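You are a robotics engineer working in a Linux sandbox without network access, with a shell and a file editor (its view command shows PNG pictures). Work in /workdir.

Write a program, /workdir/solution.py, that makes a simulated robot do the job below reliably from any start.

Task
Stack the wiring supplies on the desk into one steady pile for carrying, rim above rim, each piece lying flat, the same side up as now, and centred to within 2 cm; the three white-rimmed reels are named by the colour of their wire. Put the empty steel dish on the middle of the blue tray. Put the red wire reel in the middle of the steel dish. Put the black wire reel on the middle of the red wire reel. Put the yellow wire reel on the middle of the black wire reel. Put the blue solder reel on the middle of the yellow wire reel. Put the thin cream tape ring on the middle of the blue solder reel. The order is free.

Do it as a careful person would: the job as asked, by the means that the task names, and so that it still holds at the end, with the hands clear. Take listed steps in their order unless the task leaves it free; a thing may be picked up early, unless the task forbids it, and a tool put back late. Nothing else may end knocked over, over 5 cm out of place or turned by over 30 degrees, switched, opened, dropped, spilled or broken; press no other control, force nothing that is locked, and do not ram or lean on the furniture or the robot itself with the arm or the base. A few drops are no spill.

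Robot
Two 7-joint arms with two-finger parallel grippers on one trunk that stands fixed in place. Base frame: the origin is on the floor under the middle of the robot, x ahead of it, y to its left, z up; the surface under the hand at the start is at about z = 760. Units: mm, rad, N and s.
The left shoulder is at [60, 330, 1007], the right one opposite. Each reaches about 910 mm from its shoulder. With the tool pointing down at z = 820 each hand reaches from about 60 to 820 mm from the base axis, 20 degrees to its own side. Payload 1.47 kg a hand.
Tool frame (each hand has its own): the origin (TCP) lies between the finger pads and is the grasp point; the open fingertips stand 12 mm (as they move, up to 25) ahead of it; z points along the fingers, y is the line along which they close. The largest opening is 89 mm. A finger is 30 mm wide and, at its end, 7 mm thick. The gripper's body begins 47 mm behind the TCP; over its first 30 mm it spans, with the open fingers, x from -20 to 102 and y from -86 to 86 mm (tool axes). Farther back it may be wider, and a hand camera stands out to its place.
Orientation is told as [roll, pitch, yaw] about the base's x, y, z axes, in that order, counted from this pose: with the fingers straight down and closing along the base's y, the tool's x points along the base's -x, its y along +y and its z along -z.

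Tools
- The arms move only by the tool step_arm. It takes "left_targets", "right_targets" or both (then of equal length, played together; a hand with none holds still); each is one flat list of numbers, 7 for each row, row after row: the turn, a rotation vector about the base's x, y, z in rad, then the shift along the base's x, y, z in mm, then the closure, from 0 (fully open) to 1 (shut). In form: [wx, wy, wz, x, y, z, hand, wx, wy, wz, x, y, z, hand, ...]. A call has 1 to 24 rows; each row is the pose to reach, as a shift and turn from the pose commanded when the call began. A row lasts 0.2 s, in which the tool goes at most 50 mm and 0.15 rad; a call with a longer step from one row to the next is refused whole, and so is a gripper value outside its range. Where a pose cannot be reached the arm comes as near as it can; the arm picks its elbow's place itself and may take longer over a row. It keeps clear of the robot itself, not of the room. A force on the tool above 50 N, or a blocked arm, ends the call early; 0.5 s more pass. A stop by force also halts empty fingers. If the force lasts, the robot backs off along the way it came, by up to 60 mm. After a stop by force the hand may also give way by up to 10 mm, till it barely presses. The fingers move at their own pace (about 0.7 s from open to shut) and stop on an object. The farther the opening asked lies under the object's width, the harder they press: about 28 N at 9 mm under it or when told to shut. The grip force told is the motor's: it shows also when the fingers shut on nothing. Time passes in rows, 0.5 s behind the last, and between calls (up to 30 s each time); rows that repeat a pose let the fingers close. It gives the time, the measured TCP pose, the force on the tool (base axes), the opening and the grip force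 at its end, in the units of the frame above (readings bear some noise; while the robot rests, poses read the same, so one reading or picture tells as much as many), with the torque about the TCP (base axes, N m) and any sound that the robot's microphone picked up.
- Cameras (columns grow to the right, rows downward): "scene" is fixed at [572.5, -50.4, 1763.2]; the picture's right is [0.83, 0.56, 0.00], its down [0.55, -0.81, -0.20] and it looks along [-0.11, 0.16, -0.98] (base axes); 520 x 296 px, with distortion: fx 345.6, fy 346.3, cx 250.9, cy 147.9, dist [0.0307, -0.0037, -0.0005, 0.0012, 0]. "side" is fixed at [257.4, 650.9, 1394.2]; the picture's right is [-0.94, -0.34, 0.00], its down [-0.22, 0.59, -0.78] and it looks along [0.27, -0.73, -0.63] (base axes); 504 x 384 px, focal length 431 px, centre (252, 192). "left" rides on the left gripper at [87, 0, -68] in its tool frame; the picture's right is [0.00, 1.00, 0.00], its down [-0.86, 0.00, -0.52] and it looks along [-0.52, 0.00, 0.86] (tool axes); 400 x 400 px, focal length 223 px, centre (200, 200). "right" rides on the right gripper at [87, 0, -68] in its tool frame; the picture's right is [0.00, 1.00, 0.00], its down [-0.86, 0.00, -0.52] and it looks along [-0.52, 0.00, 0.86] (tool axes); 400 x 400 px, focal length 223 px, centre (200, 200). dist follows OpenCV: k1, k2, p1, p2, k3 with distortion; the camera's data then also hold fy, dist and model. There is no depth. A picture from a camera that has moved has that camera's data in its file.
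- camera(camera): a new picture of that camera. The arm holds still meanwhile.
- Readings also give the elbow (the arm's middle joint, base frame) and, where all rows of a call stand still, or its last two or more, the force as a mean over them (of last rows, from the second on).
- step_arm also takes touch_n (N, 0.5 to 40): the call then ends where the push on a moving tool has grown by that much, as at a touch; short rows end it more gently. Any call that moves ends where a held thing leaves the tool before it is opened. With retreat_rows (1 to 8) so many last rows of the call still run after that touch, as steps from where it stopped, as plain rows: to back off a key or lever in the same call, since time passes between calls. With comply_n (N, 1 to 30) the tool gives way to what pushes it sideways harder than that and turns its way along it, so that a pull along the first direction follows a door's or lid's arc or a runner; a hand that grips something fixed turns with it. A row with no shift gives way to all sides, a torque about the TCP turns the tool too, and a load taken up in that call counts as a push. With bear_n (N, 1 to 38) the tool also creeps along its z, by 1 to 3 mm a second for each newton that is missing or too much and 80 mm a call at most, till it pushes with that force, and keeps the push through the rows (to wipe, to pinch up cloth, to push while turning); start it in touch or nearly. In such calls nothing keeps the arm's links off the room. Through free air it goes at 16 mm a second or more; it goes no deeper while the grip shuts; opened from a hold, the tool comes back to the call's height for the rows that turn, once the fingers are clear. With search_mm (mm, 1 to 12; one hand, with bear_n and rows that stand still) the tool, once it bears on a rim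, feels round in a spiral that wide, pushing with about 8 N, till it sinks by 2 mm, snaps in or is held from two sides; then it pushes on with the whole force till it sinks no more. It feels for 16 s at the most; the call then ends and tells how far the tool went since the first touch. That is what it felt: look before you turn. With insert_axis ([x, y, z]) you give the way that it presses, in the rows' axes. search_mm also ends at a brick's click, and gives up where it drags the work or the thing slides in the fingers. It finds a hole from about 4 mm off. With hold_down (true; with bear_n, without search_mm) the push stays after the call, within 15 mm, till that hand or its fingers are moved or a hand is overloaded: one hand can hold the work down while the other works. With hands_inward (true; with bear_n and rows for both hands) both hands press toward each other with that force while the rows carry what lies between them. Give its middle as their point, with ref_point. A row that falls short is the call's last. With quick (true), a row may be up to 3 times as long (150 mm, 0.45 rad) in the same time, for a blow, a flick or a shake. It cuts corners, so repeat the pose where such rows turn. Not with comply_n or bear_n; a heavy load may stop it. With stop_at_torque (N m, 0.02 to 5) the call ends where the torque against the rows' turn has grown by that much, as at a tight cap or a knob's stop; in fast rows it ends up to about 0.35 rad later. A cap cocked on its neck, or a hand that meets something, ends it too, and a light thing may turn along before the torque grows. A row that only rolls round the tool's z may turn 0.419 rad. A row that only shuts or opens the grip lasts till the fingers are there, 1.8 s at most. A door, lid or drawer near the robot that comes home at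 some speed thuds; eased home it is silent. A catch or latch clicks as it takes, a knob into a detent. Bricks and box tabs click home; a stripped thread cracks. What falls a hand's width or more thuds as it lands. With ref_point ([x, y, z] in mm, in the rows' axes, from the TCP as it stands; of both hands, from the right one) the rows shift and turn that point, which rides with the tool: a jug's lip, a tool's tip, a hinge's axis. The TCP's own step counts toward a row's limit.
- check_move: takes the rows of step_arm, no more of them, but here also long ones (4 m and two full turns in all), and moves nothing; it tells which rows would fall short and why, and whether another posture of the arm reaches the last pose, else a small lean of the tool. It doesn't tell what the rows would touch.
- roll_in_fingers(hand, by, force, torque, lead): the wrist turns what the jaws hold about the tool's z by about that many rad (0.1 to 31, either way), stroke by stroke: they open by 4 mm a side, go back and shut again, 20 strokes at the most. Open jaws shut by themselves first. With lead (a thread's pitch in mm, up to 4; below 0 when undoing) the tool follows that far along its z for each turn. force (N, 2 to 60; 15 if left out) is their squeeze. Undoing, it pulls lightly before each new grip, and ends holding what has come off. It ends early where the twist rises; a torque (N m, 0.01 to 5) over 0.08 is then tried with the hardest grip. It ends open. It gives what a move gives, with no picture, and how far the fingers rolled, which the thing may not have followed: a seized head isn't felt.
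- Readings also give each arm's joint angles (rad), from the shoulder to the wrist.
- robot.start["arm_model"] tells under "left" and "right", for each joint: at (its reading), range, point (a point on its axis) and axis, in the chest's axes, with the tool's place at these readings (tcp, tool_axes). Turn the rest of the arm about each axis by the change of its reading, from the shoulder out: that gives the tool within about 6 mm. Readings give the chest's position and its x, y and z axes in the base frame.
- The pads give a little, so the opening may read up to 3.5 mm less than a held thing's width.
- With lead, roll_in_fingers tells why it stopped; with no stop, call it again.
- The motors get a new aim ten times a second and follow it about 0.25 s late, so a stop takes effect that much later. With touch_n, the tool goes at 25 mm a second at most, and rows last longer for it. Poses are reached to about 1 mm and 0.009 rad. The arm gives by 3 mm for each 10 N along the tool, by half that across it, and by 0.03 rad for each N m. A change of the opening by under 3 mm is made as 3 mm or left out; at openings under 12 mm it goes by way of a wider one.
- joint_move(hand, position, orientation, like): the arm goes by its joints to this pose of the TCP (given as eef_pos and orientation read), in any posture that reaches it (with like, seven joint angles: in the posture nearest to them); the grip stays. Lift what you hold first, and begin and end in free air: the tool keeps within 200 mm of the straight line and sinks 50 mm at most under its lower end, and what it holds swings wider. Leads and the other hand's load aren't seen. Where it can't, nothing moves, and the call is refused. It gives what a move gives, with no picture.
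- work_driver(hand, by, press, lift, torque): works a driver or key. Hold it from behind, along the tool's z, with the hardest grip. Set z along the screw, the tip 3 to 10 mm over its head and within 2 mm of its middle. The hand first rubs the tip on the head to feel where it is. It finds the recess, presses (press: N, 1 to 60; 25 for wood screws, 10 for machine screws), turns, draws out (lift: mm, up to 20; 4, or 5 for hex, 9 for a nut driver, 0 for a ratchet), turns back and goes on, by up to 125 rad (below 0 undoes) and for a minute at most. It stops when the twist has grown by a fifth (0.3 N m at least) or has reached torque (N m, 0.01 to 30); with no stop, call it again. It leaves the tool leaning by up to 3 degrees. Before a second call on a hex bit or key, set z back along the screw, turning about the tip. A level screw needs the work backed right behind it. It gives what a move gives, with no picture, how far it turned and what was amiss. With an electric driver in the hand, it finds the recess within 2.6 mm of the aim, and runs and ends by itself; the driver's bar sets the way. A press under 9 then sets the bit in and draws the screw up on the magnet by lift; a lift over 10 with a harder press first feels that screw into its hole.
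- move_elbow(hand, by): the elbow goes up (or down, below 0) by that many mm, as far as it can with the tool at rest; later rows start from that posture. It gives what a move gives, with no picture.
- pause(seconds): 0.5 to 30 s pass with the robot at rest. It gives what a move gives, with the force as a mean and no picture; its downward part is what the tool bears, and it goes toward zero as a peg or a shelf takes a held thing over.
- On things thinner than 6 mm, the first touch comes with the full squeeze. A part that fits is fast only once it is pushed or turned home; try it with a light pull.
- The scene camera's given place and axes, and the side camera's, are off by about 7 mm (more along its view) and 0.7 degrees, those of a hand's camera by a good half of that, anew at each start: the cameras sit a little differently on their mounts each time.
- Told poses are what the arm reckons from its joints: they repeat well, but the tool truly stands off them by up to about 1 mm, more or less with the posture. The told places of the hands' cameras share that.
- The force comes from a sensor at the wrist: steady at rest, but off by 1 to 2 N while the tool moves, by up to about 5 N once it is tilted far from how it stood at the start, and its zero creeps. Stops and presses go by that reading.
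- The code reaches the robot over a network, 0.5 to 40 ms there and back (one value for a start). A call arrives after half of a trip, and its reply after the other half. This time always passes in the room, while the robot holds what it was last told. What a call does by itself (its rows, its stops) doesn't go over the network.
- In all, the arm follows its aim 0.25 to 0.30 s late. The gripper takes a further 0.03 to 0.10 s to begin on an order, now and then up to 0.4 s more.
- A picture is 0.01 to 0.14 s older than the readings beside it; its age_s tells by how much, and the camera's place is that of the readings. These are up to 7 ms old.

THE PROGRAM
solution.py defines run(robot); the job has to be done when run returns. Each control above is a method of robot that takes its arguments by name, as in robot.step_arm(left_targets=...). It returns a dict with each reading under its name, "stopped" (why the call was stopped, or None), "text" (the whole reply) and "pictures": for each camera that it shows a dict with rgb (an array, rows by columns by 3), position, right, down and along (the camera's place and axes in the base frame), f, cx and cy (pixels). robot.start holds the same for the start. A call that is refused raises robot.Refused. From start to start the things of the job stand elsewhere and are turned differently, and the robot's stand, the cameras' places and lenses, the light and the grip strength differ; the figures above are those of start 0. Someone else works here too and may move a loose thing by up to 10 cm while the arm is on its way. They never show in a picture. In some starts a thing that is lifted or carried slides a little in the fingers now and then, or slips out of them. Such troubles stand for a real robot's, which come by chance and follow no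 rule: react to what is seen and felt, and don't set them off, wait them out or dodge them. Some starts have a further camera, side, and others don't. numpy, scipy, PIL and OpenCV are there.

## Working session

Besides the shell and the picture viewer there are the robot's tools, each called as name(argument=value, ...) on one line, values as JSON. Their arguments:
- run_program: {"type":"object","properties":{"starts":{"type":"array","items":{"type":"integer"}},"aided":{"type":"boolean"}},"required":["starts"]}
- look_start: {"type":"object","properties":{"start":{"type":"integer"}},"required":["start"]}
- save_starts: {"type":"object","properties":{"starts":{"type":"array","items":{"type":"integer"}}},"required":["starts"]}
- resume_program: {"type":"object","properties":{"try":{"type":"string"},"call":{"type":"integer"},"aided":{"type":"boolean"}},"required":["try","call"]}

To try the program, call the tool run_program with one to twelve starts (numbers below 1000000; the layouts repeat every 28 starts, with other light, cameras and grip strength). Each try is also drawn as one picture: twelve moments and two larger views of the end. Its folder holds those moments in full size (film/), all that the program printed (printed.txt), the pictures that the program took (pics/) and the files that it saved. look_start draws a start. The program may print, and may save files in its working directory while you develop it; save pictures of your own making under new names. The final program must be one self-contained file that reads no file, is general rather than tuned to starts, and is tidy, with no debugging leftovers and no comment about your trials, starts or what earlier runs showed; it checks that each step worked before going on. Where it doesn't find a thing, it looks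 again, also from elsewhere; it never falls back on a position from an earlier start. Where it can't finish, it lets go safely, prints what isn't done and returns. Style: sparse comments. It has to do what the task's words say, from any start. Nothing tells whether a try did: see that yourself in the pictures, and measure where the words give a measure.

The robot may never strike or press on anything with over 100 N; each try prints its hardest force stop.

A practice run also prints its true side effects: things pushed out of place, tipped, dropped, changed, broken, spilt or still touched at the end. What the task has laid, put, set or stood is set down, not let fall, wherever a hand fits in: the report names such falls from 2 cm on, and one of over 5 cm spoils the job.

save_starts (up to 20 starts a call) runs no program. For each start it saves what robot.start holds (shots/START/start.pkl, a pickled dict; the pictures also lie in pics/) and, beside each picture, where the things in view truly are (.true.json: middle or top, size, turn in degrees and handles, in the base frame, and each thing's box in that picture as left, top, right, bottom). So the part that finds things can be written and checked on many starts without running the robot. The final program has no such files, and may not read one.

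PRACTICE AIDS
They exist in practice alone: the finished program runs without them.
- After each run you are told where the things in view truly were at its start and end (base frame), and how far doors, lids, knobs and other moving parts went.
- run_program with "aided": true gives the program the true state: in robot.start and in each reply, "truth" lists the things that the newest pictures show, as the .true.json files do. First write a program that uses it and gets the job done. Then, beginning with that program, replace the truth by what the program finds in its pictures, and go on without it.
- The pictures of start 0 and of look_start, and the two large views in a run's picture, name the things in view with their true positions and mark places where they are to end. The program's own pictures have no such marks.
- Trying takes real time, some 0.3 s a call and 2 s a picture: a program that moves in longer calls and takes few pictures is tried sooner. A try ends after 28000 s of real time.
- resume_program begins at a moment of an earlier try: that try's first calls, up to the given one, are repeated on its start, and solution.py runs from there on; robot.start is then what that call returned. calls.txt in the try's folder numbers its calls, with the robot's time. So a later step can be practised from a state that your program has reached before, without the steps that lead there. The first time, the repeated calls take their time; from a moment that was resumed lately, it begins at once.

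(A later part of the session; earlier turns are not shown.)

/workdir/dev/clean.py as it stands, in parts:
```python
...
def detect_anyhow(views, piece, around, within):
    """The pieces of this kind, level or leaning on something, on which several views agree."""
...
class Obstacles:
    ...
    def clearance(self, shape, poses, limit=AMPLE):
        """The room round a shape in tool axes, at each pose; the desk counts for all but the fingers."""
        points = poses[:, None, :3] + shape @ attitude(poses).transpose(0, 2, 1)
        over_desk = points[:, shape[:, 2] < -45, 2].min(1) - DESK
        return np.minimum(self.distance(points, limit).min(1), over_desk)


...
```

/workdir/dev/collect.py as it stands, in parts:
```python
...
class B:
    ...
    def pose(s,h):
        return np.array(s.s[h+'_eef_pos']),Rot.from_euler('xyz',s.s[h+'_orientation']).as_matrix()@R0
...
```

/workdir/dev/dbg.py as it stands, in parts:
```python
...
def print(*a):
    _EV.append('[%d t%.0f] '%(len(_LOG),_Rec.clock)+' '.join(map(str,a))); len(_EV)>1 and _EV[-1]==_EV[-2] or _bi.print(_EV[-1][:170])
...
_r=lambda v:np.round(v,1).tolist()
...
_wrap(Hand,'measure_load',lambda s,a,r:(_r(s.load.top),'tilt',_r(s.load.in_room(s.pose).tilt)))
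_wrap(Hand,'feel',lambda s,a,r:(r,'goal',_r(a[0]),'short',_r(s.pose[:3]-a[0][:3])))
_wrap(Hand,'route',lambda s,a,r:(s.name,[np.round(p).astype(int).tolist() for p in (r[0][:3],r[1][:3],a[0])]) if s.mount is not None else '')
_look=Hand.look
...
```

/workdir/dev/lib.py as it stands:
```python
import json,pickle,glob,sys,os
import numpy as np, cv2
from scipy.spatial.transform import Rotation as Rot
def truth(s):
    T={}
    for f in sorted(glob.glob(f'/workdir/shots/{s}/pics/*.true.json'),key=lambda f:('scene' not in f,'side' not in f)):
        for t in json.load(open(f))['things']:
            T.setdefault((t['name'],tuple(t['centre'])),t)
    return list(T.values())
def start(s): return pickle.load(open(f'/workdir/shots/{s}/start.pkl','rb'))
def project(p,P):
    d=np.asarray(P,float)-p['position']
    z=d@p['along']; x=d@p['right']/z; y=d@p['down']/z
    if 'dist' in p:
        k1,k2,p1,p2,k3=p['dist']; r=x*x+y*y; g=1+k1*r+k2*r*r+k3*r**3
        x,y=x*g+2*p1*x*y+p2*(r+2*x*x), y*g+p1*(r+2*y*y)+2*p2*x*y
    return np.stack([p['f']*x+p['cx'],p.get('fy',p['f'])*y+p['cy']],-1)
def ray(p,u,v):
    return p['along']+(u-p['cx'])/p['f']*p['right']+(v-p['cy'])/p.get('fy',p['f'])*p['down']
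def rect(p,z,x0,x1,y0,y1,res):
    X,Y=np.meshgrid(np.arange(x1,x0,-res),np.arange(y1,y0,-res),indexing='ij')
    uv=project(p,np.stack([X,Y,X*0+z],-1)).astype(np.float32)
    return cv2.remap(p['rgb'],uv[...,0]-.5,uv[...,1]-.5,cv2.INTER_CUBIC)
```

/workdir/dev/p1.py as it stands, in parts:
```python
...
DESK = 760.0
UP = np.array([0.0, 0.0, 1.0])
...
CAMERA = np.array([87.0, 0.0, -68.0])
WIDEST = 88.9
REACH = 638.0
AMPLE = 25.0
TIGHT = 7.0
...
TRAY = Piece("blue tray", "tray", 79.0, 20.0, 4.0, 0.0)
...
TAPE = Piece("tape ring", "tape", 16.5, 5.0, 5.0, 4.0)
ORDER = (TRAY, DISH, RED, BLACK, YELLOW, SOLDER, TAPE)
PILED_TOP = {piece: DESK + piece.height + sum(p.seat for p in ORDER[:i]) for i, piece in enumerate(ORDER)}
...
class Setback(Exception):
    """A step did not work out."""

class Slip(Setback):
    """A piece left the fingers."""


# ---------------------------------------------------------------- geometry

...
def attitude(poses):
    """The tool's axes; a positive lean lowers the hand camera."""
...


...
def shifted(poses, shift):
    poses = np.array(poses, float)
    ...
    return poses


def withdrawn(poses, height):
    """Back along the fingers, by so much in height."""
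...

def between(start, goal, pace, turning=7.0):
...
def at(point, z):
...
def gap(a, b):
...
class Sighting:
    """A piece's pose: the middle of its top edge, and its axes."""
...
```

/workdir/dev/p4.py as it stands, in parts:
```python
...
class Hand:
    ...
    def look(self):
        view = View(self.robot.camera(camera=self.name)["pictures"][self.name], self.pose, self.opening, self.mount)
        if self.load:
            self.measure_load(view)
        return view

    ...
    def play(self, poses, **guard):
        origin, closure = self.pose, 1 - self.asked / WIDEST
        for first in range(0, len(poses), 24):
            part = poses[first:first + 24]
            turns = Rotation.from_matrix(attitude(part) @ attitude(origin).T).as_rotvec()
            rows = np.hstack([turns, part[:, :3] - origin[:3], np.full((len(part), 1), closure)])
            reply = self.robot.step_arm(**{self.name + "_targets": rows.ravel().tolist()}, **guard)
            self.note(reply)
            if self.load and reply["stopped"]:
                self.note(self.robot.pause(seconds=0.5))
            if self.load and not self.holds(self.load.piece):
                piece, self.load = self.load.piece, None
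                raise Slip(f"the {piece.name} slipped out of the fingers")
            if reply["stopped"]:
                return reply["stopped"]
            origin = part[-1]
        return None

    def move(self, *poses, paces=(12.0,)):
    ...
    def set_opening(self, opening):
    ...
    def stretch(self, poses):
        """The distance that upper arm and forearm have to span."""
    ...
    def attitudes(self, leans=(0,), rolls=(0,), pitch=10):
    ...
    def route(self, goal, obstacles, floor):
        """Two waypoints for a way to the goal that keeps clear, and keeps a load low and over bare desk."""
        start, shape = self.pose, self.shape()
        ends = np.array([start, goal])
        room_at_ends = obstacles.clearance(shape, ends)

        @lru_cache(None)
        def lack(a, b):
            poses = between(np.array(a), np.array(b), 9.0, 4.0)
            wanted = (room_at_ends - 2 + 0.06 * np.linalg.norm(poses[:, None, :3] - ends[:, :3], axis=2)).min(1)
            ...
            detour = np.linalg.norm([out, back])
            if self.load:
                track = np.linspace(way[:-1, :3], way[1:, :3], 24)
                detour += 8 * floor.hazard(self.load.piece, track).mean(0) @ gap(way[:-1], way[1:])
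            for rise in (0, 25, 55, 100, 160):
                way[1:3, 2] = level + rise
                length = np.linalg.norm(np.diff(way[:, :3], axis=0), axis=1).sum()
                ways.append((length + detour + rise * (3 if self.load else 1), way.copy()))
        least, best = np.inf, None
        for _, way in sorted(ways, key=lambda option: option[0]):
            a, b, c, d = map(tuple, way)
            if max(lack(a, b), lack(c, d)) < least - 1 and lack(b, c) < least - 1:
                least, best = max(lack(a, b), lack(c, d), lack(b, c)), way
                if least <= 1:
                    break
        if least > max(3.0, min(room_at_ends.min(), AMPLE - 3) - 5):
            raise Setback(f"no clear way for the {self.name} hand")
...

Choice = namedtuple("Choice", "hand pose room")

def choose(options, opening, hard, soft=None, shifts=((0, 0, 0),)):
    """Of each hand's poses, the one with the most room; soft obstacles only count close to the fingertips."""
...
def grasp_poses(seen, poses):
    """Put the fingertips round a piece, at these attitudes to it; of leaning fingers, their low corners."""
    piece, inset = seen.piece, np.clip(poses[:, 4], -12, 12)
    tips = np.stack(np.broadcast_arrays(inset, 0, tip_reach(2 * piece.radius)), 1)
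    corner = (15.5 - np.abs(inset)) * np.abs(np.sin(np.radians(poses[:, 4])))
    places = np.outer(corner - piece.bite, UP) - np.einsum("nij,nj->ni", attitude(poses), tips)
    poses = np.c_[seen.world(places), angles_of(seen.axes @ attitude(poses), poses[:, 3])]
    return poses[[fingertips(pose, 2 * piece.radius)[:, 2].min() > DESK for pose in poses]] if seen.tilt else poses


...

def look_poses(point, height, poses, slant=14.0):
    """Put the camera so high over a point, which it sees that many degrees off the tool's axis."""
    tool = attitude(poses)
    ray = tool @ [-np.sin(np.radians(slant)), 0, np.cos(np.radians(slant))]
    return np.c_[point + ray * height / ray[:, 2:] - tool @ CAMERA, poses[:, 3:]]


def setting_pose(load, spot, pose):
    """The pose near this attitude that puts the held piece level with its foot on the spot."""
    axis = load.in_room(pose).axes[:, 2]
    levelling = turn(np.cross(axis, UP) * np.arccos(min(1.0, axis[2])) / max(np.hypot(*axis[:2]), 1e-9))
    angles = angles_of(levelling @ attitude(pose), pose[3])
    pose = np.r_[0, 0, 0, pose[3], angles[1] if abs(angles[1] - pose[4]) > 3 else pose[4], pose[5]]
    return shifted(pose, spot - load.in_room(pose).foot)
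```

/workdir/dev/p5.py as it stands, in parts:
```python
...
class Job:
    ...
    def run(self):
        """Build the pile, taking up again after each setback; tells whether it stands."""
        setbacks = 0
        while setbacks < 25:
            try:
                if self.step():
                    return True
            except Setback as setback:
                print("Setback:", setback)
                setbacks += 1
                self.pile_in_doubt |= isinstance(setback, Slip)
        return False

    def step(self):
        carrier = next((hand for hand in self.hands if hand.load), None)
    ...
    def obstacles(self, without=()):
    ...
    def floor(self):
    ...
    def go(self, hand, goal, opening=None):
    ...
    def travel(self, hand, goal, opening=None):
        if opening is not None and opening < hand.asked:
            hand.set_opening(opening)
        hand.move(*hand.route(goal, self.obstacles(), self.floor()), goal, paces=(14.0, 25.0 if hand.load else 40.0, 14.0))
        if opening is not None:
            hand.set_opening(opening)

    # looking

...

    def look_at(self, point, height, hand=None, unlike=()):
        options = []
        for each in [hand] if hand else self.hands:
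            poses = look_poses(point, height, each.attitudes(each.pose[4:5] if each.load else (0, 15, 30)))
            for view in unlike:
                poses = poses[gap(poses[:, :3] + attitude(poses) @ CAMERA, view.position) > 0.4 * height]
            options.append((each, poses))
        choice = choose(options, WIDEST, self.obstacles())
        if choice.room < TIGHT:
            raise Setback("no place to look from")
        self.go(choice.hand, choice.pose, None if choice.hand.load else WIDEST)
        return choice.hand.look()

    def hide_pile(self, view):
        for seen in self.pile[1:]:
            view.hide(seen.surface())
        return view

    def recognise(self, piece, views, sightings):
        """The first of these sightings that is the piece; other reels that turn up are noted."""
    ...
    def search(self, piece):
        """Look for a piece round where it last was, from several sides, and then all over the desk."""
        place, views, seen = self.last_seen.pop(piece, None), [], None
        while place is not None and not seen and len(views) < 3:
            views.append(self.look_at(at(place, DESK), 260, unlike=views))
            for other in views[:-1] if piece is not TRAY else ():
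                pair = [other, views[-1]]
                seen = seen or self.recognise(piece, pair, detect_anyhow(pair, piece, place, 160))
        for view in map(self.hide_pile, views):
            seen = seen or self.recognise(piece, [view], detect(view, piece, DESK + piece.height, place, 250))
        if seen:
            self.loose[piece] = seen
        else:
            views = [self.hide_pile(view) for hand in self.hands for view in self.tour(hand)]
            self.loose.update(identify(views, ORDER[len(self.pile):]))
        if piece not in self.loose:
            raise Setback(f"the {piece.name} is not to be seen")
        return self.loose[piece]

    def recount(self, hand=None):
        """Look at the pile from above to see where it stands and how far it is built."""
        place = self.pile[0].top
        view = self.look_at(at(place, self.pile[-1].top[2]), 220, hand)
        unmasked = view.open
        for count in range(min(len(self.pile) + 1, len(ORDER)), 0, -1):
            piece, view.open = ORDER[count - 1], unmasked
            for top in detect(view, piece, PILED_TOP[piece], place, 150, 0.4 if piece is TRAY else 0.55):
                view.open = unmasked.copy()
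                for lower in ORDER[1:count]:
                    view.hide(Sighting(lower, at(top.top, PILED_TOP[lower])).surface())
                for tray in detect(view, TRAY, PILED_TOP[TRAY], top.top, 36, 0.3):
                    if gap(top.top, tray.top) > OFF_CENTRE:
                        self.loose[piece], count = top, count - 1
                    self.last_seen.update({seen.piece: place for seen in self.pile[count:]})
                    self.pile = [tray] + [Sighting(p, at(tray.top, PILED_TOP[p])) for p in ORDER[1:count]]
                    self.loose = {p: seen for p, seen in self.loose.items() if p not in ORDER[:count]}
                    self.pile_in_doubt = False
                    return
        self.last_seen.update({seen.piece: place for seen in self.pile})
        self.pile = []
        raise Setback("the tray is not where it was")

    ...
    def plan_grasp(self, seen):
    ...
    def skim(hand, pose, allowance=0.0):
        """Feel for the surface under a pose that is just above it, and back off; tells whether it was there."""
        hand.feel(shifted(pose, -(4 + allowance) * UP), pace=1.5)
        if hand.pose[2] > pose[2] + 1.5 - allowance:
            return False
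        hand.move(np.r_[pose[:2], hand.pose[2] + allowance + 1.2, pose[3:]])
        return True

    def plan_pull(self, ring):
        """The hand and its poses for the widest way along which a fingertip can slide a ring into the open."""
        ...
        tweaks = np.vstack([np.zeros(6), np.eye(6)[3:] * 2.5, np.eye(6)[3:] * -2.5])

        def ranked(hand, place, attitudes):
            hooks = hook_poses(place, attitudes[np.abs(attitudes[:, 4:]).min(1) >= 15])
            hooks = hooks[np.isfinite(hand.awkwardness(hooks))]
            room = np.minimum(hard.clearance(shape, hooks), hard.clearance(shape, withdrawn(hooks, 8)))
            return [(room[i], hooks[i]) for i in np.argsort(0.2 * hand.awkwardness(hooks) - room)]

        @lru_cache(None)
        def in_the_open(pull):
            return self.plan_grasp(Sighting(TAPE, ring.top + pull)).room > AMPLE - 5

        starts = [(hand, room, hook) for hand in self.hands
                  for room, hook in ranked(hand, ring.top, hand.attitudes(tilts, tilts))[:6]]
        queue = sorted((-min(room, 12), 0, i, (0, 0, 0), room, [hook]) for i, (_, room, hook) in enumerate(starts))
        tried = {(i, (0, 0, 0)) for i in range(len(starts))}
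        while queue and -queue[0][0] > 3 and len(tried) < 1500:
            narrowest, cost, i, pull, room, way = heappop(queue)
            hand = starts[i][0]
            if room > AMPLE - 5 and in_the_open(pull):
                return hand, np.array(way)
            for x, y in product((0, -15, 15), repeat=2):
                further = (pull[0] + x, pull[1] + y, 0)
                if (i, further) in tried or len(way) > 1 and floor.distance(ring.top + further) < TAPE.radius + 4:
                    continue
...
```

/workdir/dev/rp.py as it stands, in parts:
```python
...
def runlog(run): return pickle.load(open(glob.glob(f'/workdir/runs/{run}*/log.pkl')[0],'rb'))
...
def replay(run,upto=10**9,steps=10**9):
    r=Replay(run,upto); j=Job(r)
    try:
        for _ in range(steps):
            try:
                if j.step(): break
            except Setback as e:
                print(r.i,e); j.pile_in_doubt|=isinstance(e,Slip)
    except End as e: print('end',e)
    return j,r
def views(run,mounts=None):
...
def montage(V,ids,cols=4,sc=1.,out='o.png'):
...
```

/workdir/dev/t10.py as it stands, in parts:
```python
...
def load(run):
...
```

View /workdir/dev/o.png

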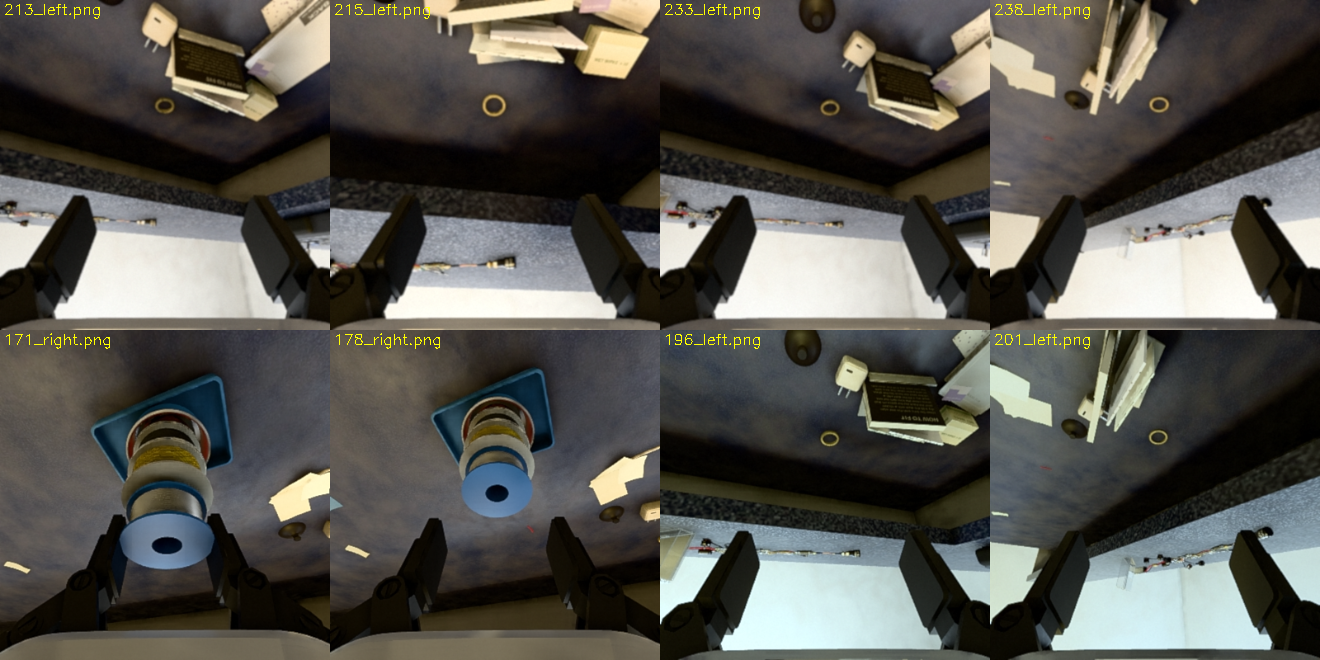

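```bash
cd /workdir/dev; python3 - <<'E'
from rp import *
st,L,V=runlog('010_start39')
for i in list(range(171,178))+list(range(216,226)):
    n,k,x=L[i]; print(i,n,{a:(len(b)//7,round(b[-1],2)) if isinstance(b,list) else b for a,b in k.items()},x.get('left_eef_pos'),x.get('left_width'),x.get('left_grip_force'),x.get('left_contact_force'),(x.get('stopped') or '')[:60])
W=views('010_start39'); print([i for i in W if 165<i<240])
montage(W,[171,186,216,222],2,1.6)
E
```

```text
171 camera {'camera': 'left'} None None None None 
172 step_arm {'left_targets': (4, 0.45)} [813.4, 193.1, 802.0] 48.8 0.0 [-0.6, -0.3, 0.0] 
173 step_arm {'left_targets': (12, 0.45), 'touch_n': 3.0} [814.5, 192.7, 787.5] 48.8 0.3 [-0.2, -0.1, 0.6] stopped in row 12 (left hand): the force on the tool changed
174 step_arm {'left_targets': (3, 0.45)} [813.3, 192.6, 790.5] 48.8 0.1 [-0.4, 0.0, 0.4] 
175 step_arm {'left_targets': (3, 0.74)} [814.4, 191.6, 794.1] 22.8 0.1 [-0.4, -0.8, 4.7] 
176 step_arm {'left_targets': (3, 0.45)} [814.3, 191.4, 794.3] 48.8 0.1 [-0.6, -0.6, 0.1] 
177 step_arm {'left_targets': (4, 0.45)} [812.8, 194.0, 809.8] 48.8 0.0 [-0.2, -0.5, 0.1] 
216 camera {'camera': 'left'} None None None None 
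217 step_arm {'left_targets': (4, 0.45)} [827.1, 196.6, 802.3] 48.8 0.1 [-0.5, -0.5, -0.4] 
218 step_arm {'left_targets': (13, 0.45), 'touch_n': 3.0} [826.9, 197.3, 787.7] 48.8 0.6 [-0.7, -0.3, 0.6] stopped in row 13 (left hand): the force on the tool changed
219 step_arm {'left_targets': (3, 0.45)} [827.6, 197.0, 790.5] 48.8 0.1 [-0.6, -0.7, -0.5] 
220 step_arm {'left_targets': (3, 0.74)} [827.5, 197.0, 790.4] 31.6 24.4 [-0.5, -0.8, -0.5] 
221 step_arm {'left_targets': (4, 0.74)} [826.7, 197.3, 798.3] 31.6 25.0 [-0.5, -0.7, -0.6] 
222 camera {'camera': 'left'} None None None None 
223 step_arm {'left_targets': (24, 0.74)} [586.0, 102.5, 856.5] 23.7 0.1 [-0.6, -0.2, -0.4] stopped in row 18 (left hand): the held thing left the tool;
224 pause {'seconds': 0.5} [585.9, 102.4, 856.6] 23.7 0.1 [-0.6, -0.6, -0.5] 
225 step_arm {'left_targets': (24, 0.74)} [347.8, 248.4, 1079.6] 23.7 0.0 [-0.9, -0.7, -0.1] 
[166, 168, 171, 181, 183, 186, 196, 198, 201, 211, 213, 216, 222, 229, 233, 237]
```

View /workdir/dev/o.png

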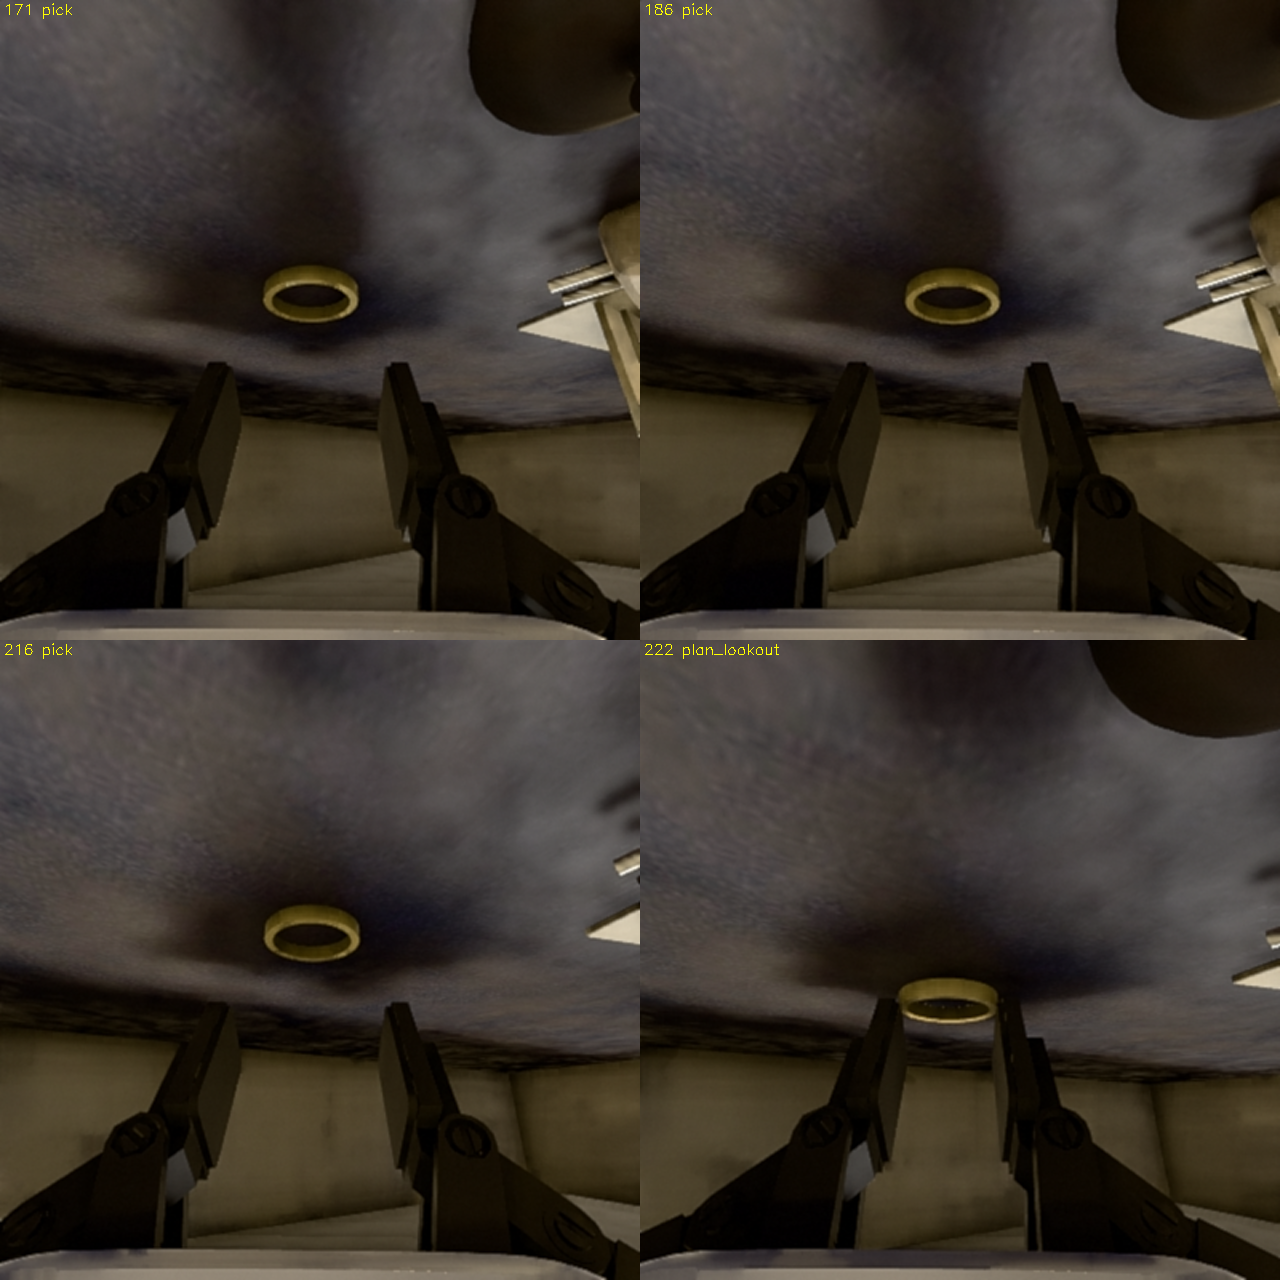

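```bash
cd /workdir/dev; python3 - <<'E'
s=open('p1.py').read()
s=s.replace('''class Slip(Setback):
    """A piece left the fingers."""
''','''class Slip(Setback):
    def __init__(self, piece, place):
        super().__init__(f"the {piece.name} slipped out of the fingers")
        self.piece, self.place = piece, place
''')
open('p1.py','w').write(s)

s=open('p4.py').read()
s=s.replace('raise Slip(f"the {piece.name} slipped out of the fingers")','raise Slip(piece, self.pose[:3])')
s=s.replace('''"""Two waypoints for a way to the goal that keeps clear, and keeps a load low and over bare desk."""''','''"""Two waypoints for a way to the goal that keeps clear, and a load low and over bare desk; or None."""''')
old=s[s.index("        @lru_cache(None)\n        def lack"):s.index("        if self.load:\n            level")]
new='''        @lru_cache(None)
        def lack(a, b, coarseness=1):
            poses = between(np.array(a), np.array(b), 9.0 * coarseness, 4.0 * coarseness)
            if self.stretch(poses).max() > REACH + 6:
                return np.inf
            wanted = (room_at_ends - 2 + 0.06 * np.linalg.norm(poses[:, None, :3] - ends[:, :3], axis=2)).min(1)
            return max(0.0, (np.minimum(wanted, AMPLE - 3) - obstacles.clearance(shape, poses)).max())

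'''
s=s.replace(old,new)
old=s[s.index("        least, best = np.inf, None"):s.index("Choice = namedtuple")]
new='''        least, best = max(4.0, min(room_at_ends.min(), AMPLE - 3) - 4), None
        for _, way in sorted(ways, key=lambda option: option[0]):
            a, b, c, d = map(tuple, way)
            if all(lack(*leg, coarseness) < least - 1 for coarseness in (5, 1) for leg in ((a, b), (c, d), (b, c))):
                least, best = max(lack(*leg, 1) for leg in ((a, b), (c, d), (b, c))), way[1:3]
            if least <= 1 or lack.cache_info().misses > 1500:
                break
        return best


'''
s=s.replace(old,new)
s=s.replace('''    piece, inset = seen.piece, np.clip(poses[:, 4], -12, 12)
''','''    piece, inset = seen.piece, np.sign(poses[:, 4]) * np.minimum(7.5 + 0.22 * np.abs(poses[:, 4]), 14)
''')
old=s[s.index("def look_poses"):s.index("def setting_pose")]
new='''def look_poses(point, height, poses, aside):
    """Put the camera so high over a point, which it sees that far aside (a tangent) from its middle column."""
    tool = attitude(poses)
    ray = tool @ [-0.25, aside, 1]
    return np.c_[point + ray * height / ray[:, 2:] - tool @ CAMERA, poses[:, 3:]]


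'''
s=s.replace(old,new)
open('p4.py','w').write(s)

s=open('p5.py').read()
old=s[s.index("            except Setback as setback:\n                print(\"Setback:\", setback)\n                setbacks += 1"):s.index("        return False\n\n    def step")]
new='''            except Setback as setback:
                print("Setback:", setback)
                before, poses = poses, np.array([hand.pose for hand in self.hands])
                setbacks += 6 if np.array_equal(before, poses) else 1
                if isinstance(setback, Slip):
                    self.last_seen[setback.piece], self.pile_in_doubt = setback.place, True
'''
s=s.replace(old,new).replace("        setbacks = 0\n","        setbacks, poses = 0, None\n")
old=s[s.index("        hand.move(*hand.route("):s.index("        if opening is not None:\n            hand.set_opening(opening)\n\n    # looking")]
new='''        obstacles, floor = self.obstacles(), self.floor()
        waypoints, paces = hand.route(goal, obstacles, floor), (14.0, 25.0 if hand.load else 40.0, 14.0)
        if waypoints is None:
            open_air = np.r_[360, 240 * hand.side, 1040, goal[3:]]
            waypoints = hand.route(open_air, obstacles, floor)
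            if waypoints is not None:
                hand.move(*waypoints, open_air, paces=paces)
                waypoints = hand.route(goal, obstacles, floor)
        if waypoints is None:
            raise Setback(f"no clear way for the {hand.name} hand")
        hand.move(*waypoints, goal, paces=paces)
'''
s=s.replace(old,new)
old=s[s.index("    def look_at(self"):s.index("    def hide_pile")]
new='''    def look_at(self, point, height, hand=None, unlike=()):
        """A view of a point from another side than the given views; None if there is no room for one."""
        options = []
        for each, aside in product([hand] if hand else self.hands, (0, 0.45, -0.45) if unlike else (0,)):
            poses = look_poses(point, height, each.attitudes(each.pose[4:5] if each.load else (0, 15, 30)), aside)
            for view in unlike:
                poses = poses[gap(poses[:, :3] + attitude(poses) @ CAMERA, view.position) > 0.4 * height]
            options.append((each, poses))
        choice = choose(options, WIDEST, self.obstacles())
        if choice.room < TIGHT:
            return None
        self.go(choice.hand, choice.pose, None if choice.hand.load else WIDEST)
        return choice.hand.look()

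'''
s=s.replace(old,new)
old=s[s.index("        while place is not None and not seen and len(views) < 3:"):s.index("        for view in map(self.hide_pile")]
new='''        while place is not None and not seen and len(views) < 3:
            view = self.look_at(at(place, DESK), 260, unlike=views)
            if not view:
                break
            for other in views if piece is not TRAY else ():
                seen = seen or self.recognise(piece, [other, view], detect_anyhow([other, view], piece, place, 160))
            views.append(view)
'''
s=s.replace(old,new)
s=s.replace('''220, hand)
        unmasked''','''220, hand)
        if not view:
            raise Setback("there is no room to look at the pile")
        unmasked''')
s=s.replace("hand.pose[2] + allowance + 1.2","hand.pose[2] + allowance + 0.5")
s=s.replace('''            return self.plan_grasp(Sighting(TAPE, ring.top + pull)).room > AMPLE - 5
''','''            grasp = self.plan_grasp(Sighting(TAPE, ring.top + pull))
            return grasp.room > AMPLE - 5 and grasp.pose[4] < 28
''')
open('p5.py','w').write(s)
s=open('dbg.py').read()
s=s.replace("(s.name,[np.round(p).astype(int).tolist() for p in (r[0][:3],r[1][:3],a[0])]) if s.mount is not None else ''","'NONE' if r is None else (s.name,[np.round(p).astype(int).tolist() for p in (r[0][:3],r[1][:3],a[0])]) if s.mount is not None else ''")
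s=s.replace("'goal',_r(a[0]),'short',_r(s.pose[:3]-a[0][:3])","'goal',_r(a[-1]),'short',_r(s.pose[:3]-a[-1][:3])")
open('dbg.py','w').write(s)
s=open('rp.py').read()
s=s.replace("print(r.i,e); j.pile_in_doubt|=isinstance(e,Slip)","print(r.i,e)\n                if isinstance(e,Slip): j.last_seen[e.piece],j.pile_in_doubt=e.place,True")
open('rp.py','w').write(s)
E
./build.sh; cat > t18.py <<'E'
from t10 import *
for run in sys.argv[1:]:
    j=load(run); ring=j.loose[TAPE]; tray=j.loose.pop(TRAY); j.pile=[tray]+[Sighting(p,at(tray.top,PILED_TOP[p])) for p in ORDER[1:6]]; j.loose={TAPE:ring}
    t=time.time(); h,way=j.plan_pull(ring); print(run,'pull %.1f'%(time.time()-t),way[-1]-way[0])
    O,F=j.obstacles(),j.floor(); h.pose=np.array([280,290,1080,20,0,0.]); h.opening=0
    def rt(g):
        t=time.time(); w=h.route(g,O,F); print('  ',h.pose,'->',g,None if w is None else w[:,:3].ravel(),'%.1f'%(time.time()-t)); h.pose=g
    rt(withdrawn(way[-1],8)); ring=j.loose[TAPE]=Sighting(TAPE,at(ring.top+way[-1,:3]-way[0,:3],765))
    g=shifted(j.plan_grasp(ring).pose,24*UP); h.opening=49
    h.pose=np.array([740,320,1000,310,30,0.]); rt(g)
    h.pose=np.array([740,320,1000,310,30,0.]); rt(np.r_[360,240,1040,g[3:]]); rt(g)
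E
python3 t18.py 009_start29 009_start53 009_start39
```

```text
1221 ../solution.py
009_start29 pull 12.7 [ -43.2 -163.5    0.4   -5.    -2.5    5. ]
   [ 280.  290. 1080.   20.    0.    0.] -> [787.6 116.5 797.8  85.  -17.5 -15. ] [ 280.   290.  1080.   742.6  116.5 1080. ] 0.1
   [ 740.  320. 1000.  310.   30.    0.] -> [797.4 119.1 813.3  10.   20.   -0. ] [ 560.   320.  1000.   617.4  119.1 1000. ] 0.7
   [ 740.  320. 1000.  310.   30.    0.] -> [ 360.  240. 1040.   10.   20.   -0.] [ 695.  320. 1040.  360.  240. 1040.] 0.1
   [ 360.  240. 1040.   10.   20.   -0.] -> [797.4 119.1 813.3  10.   20.   -0. ] [ 360.   240.  1040.   752.4  119.1 1040. ] 0.1
009_start53 pull 16.9 [ -43.3 -122.4   -0.4    0.     5.     5. ]
   [ 280.  290. 1080.   20.    0.    0.] -> [792.4  69.7 797.4  80.  -15.  -20. ] [ 280.   290.  1080.   760.6  101.5 1080. ] 0.2
   [ 740.  320. 1000.  310.   30.    0.] -> [803.9  68.8 813.7  10.   25.   -0. ] None 0.7
   [ 740.  320. 1000.  310.   30.    0.] -> [ 360.  240. 1040.   10.   25.   -0.] [ 695.  320. 1040.  360.  240. 1040.] 0.1
   [ 360.  240. 1040.   10.   25.   -0.] -> [803.9  68.8 813.7  10.   25.   -0. ] [ 360.   240.  1040.   758.9   68.8 1040. ] 0.1
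009_start39 pull 19.3 [-30.6 -86.3  -0.4  -2.5  -7.5   0. ]
   [ 280.  290. 1080.   20.    0.    0.] -> [788.9 158.7 798.   97.5  22.5 -25. ] [ 280.   290.  1080.   743.9  158.7 1080. ] 0.1
   [ 740.  320. 1000.  310.   30.    0.] -> [800.2 166.4 813.7  40.   25.    0. ] [ 560.   320.  1000.   620.2  166.4 1000. ] 1.0
   [ 740.  320. 1000.  310.   30.    0.] -> [ 360.  240. 1040.   40.   25.    0.] [ 740.  320. 1040.  360.  240. 1040.] 0.1
   [ 360.  240. 1040.   40.   25.    0.] -> [800.2 166.4 813.7  40.   25.    0. ] [ 360.   240.  1040.   700.2  166.4 1040. ] 0.2
```

```bash
cd /workdir; ls; ls dev; wc -l dev/p*.py solution.py; cat dev/build.sh; ls runs
```

```text
dev
pics
runs
shots
solution.py
start0
a.txt
b.txt
base.py
base2.py
build.sh
clean.py
cloud0.pkl
cloud1.pkl
cloud10.pkl
cloud11.pkl
cloud13.pkl
cloud16.pkl
cloud18.pkl
cloud20.pkl
cloud21.pkl
cloud25.pkl
cloud5.pkl
cloud6.pkl
col.npy
collect.py
dbg.py
kin.py
lib.py
m_left.png
m_scene.png
m_side.png
map_009_start29.pkl
map_009_start39.pkl
map_009_start48.pkl
map_009_start53.pkl
mont.py
o.png
o2.png
o_009_start29.png
o_009_start39.png
o_009_start48.png
o_009_start53.png
p1.py
p1_old.py
p2.py
p2_b.py
p2_old.py
p3.py
p4.py
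p4_b.py
p5.py
p5_b.py
r1.py
raw_009_start29.pkl
raw_009_start53.pkl
reels.pkl
rp.py
s2.py
srch.py
srch2.py
st1.py
summ.py
t1.py
t10.py
t11.py
t12.py
t13.py
t14.py
t15.py
t16.py
t17.py
t18.py
t2.py
t3.py
t4.py
t5.py
t6.py
t7.py
t8.py
t9.py
tv.py
v1.py
v2.py
v3.py
   174 dev/p1.py
   111 dev/p1_old.py
   281 dev/p2.py
   263 dev/p2_b.py
   232 dev/p2_old.py
   111 dev/p3.py
   203 dev/p4.py
   198 dev/p4_b.py
   402 dev/p5.py
   352 dev/p5_b.py
  1221 solution.py
  3548 total
#!/bin/bash
cd /workdir/dev; cat p1.py p2.py p3.py p4.py p5.py > clean.py
if [ "$1" = clean ]; then cp clean.py ../solution.py; else cat clean.py dbg.py > ../solution.py; fi
python3 -c "import ast;ast.parse(open('../solution.py').read())"; wc -l ../solution.py
003_start1
004_start1
005_start7
006_start0
006_start1
006_start10
006_start11
006_start13
006_start16
006_start18
006_start20
006_start21
006_start25
006_start5
006_start6
007_start7
008_start0
008_start7
009_start29
009_start33
009_start39
009_start48
009_start49
009_start53
010_start29
010_start33
010_start39
010_start49
010_start53
```

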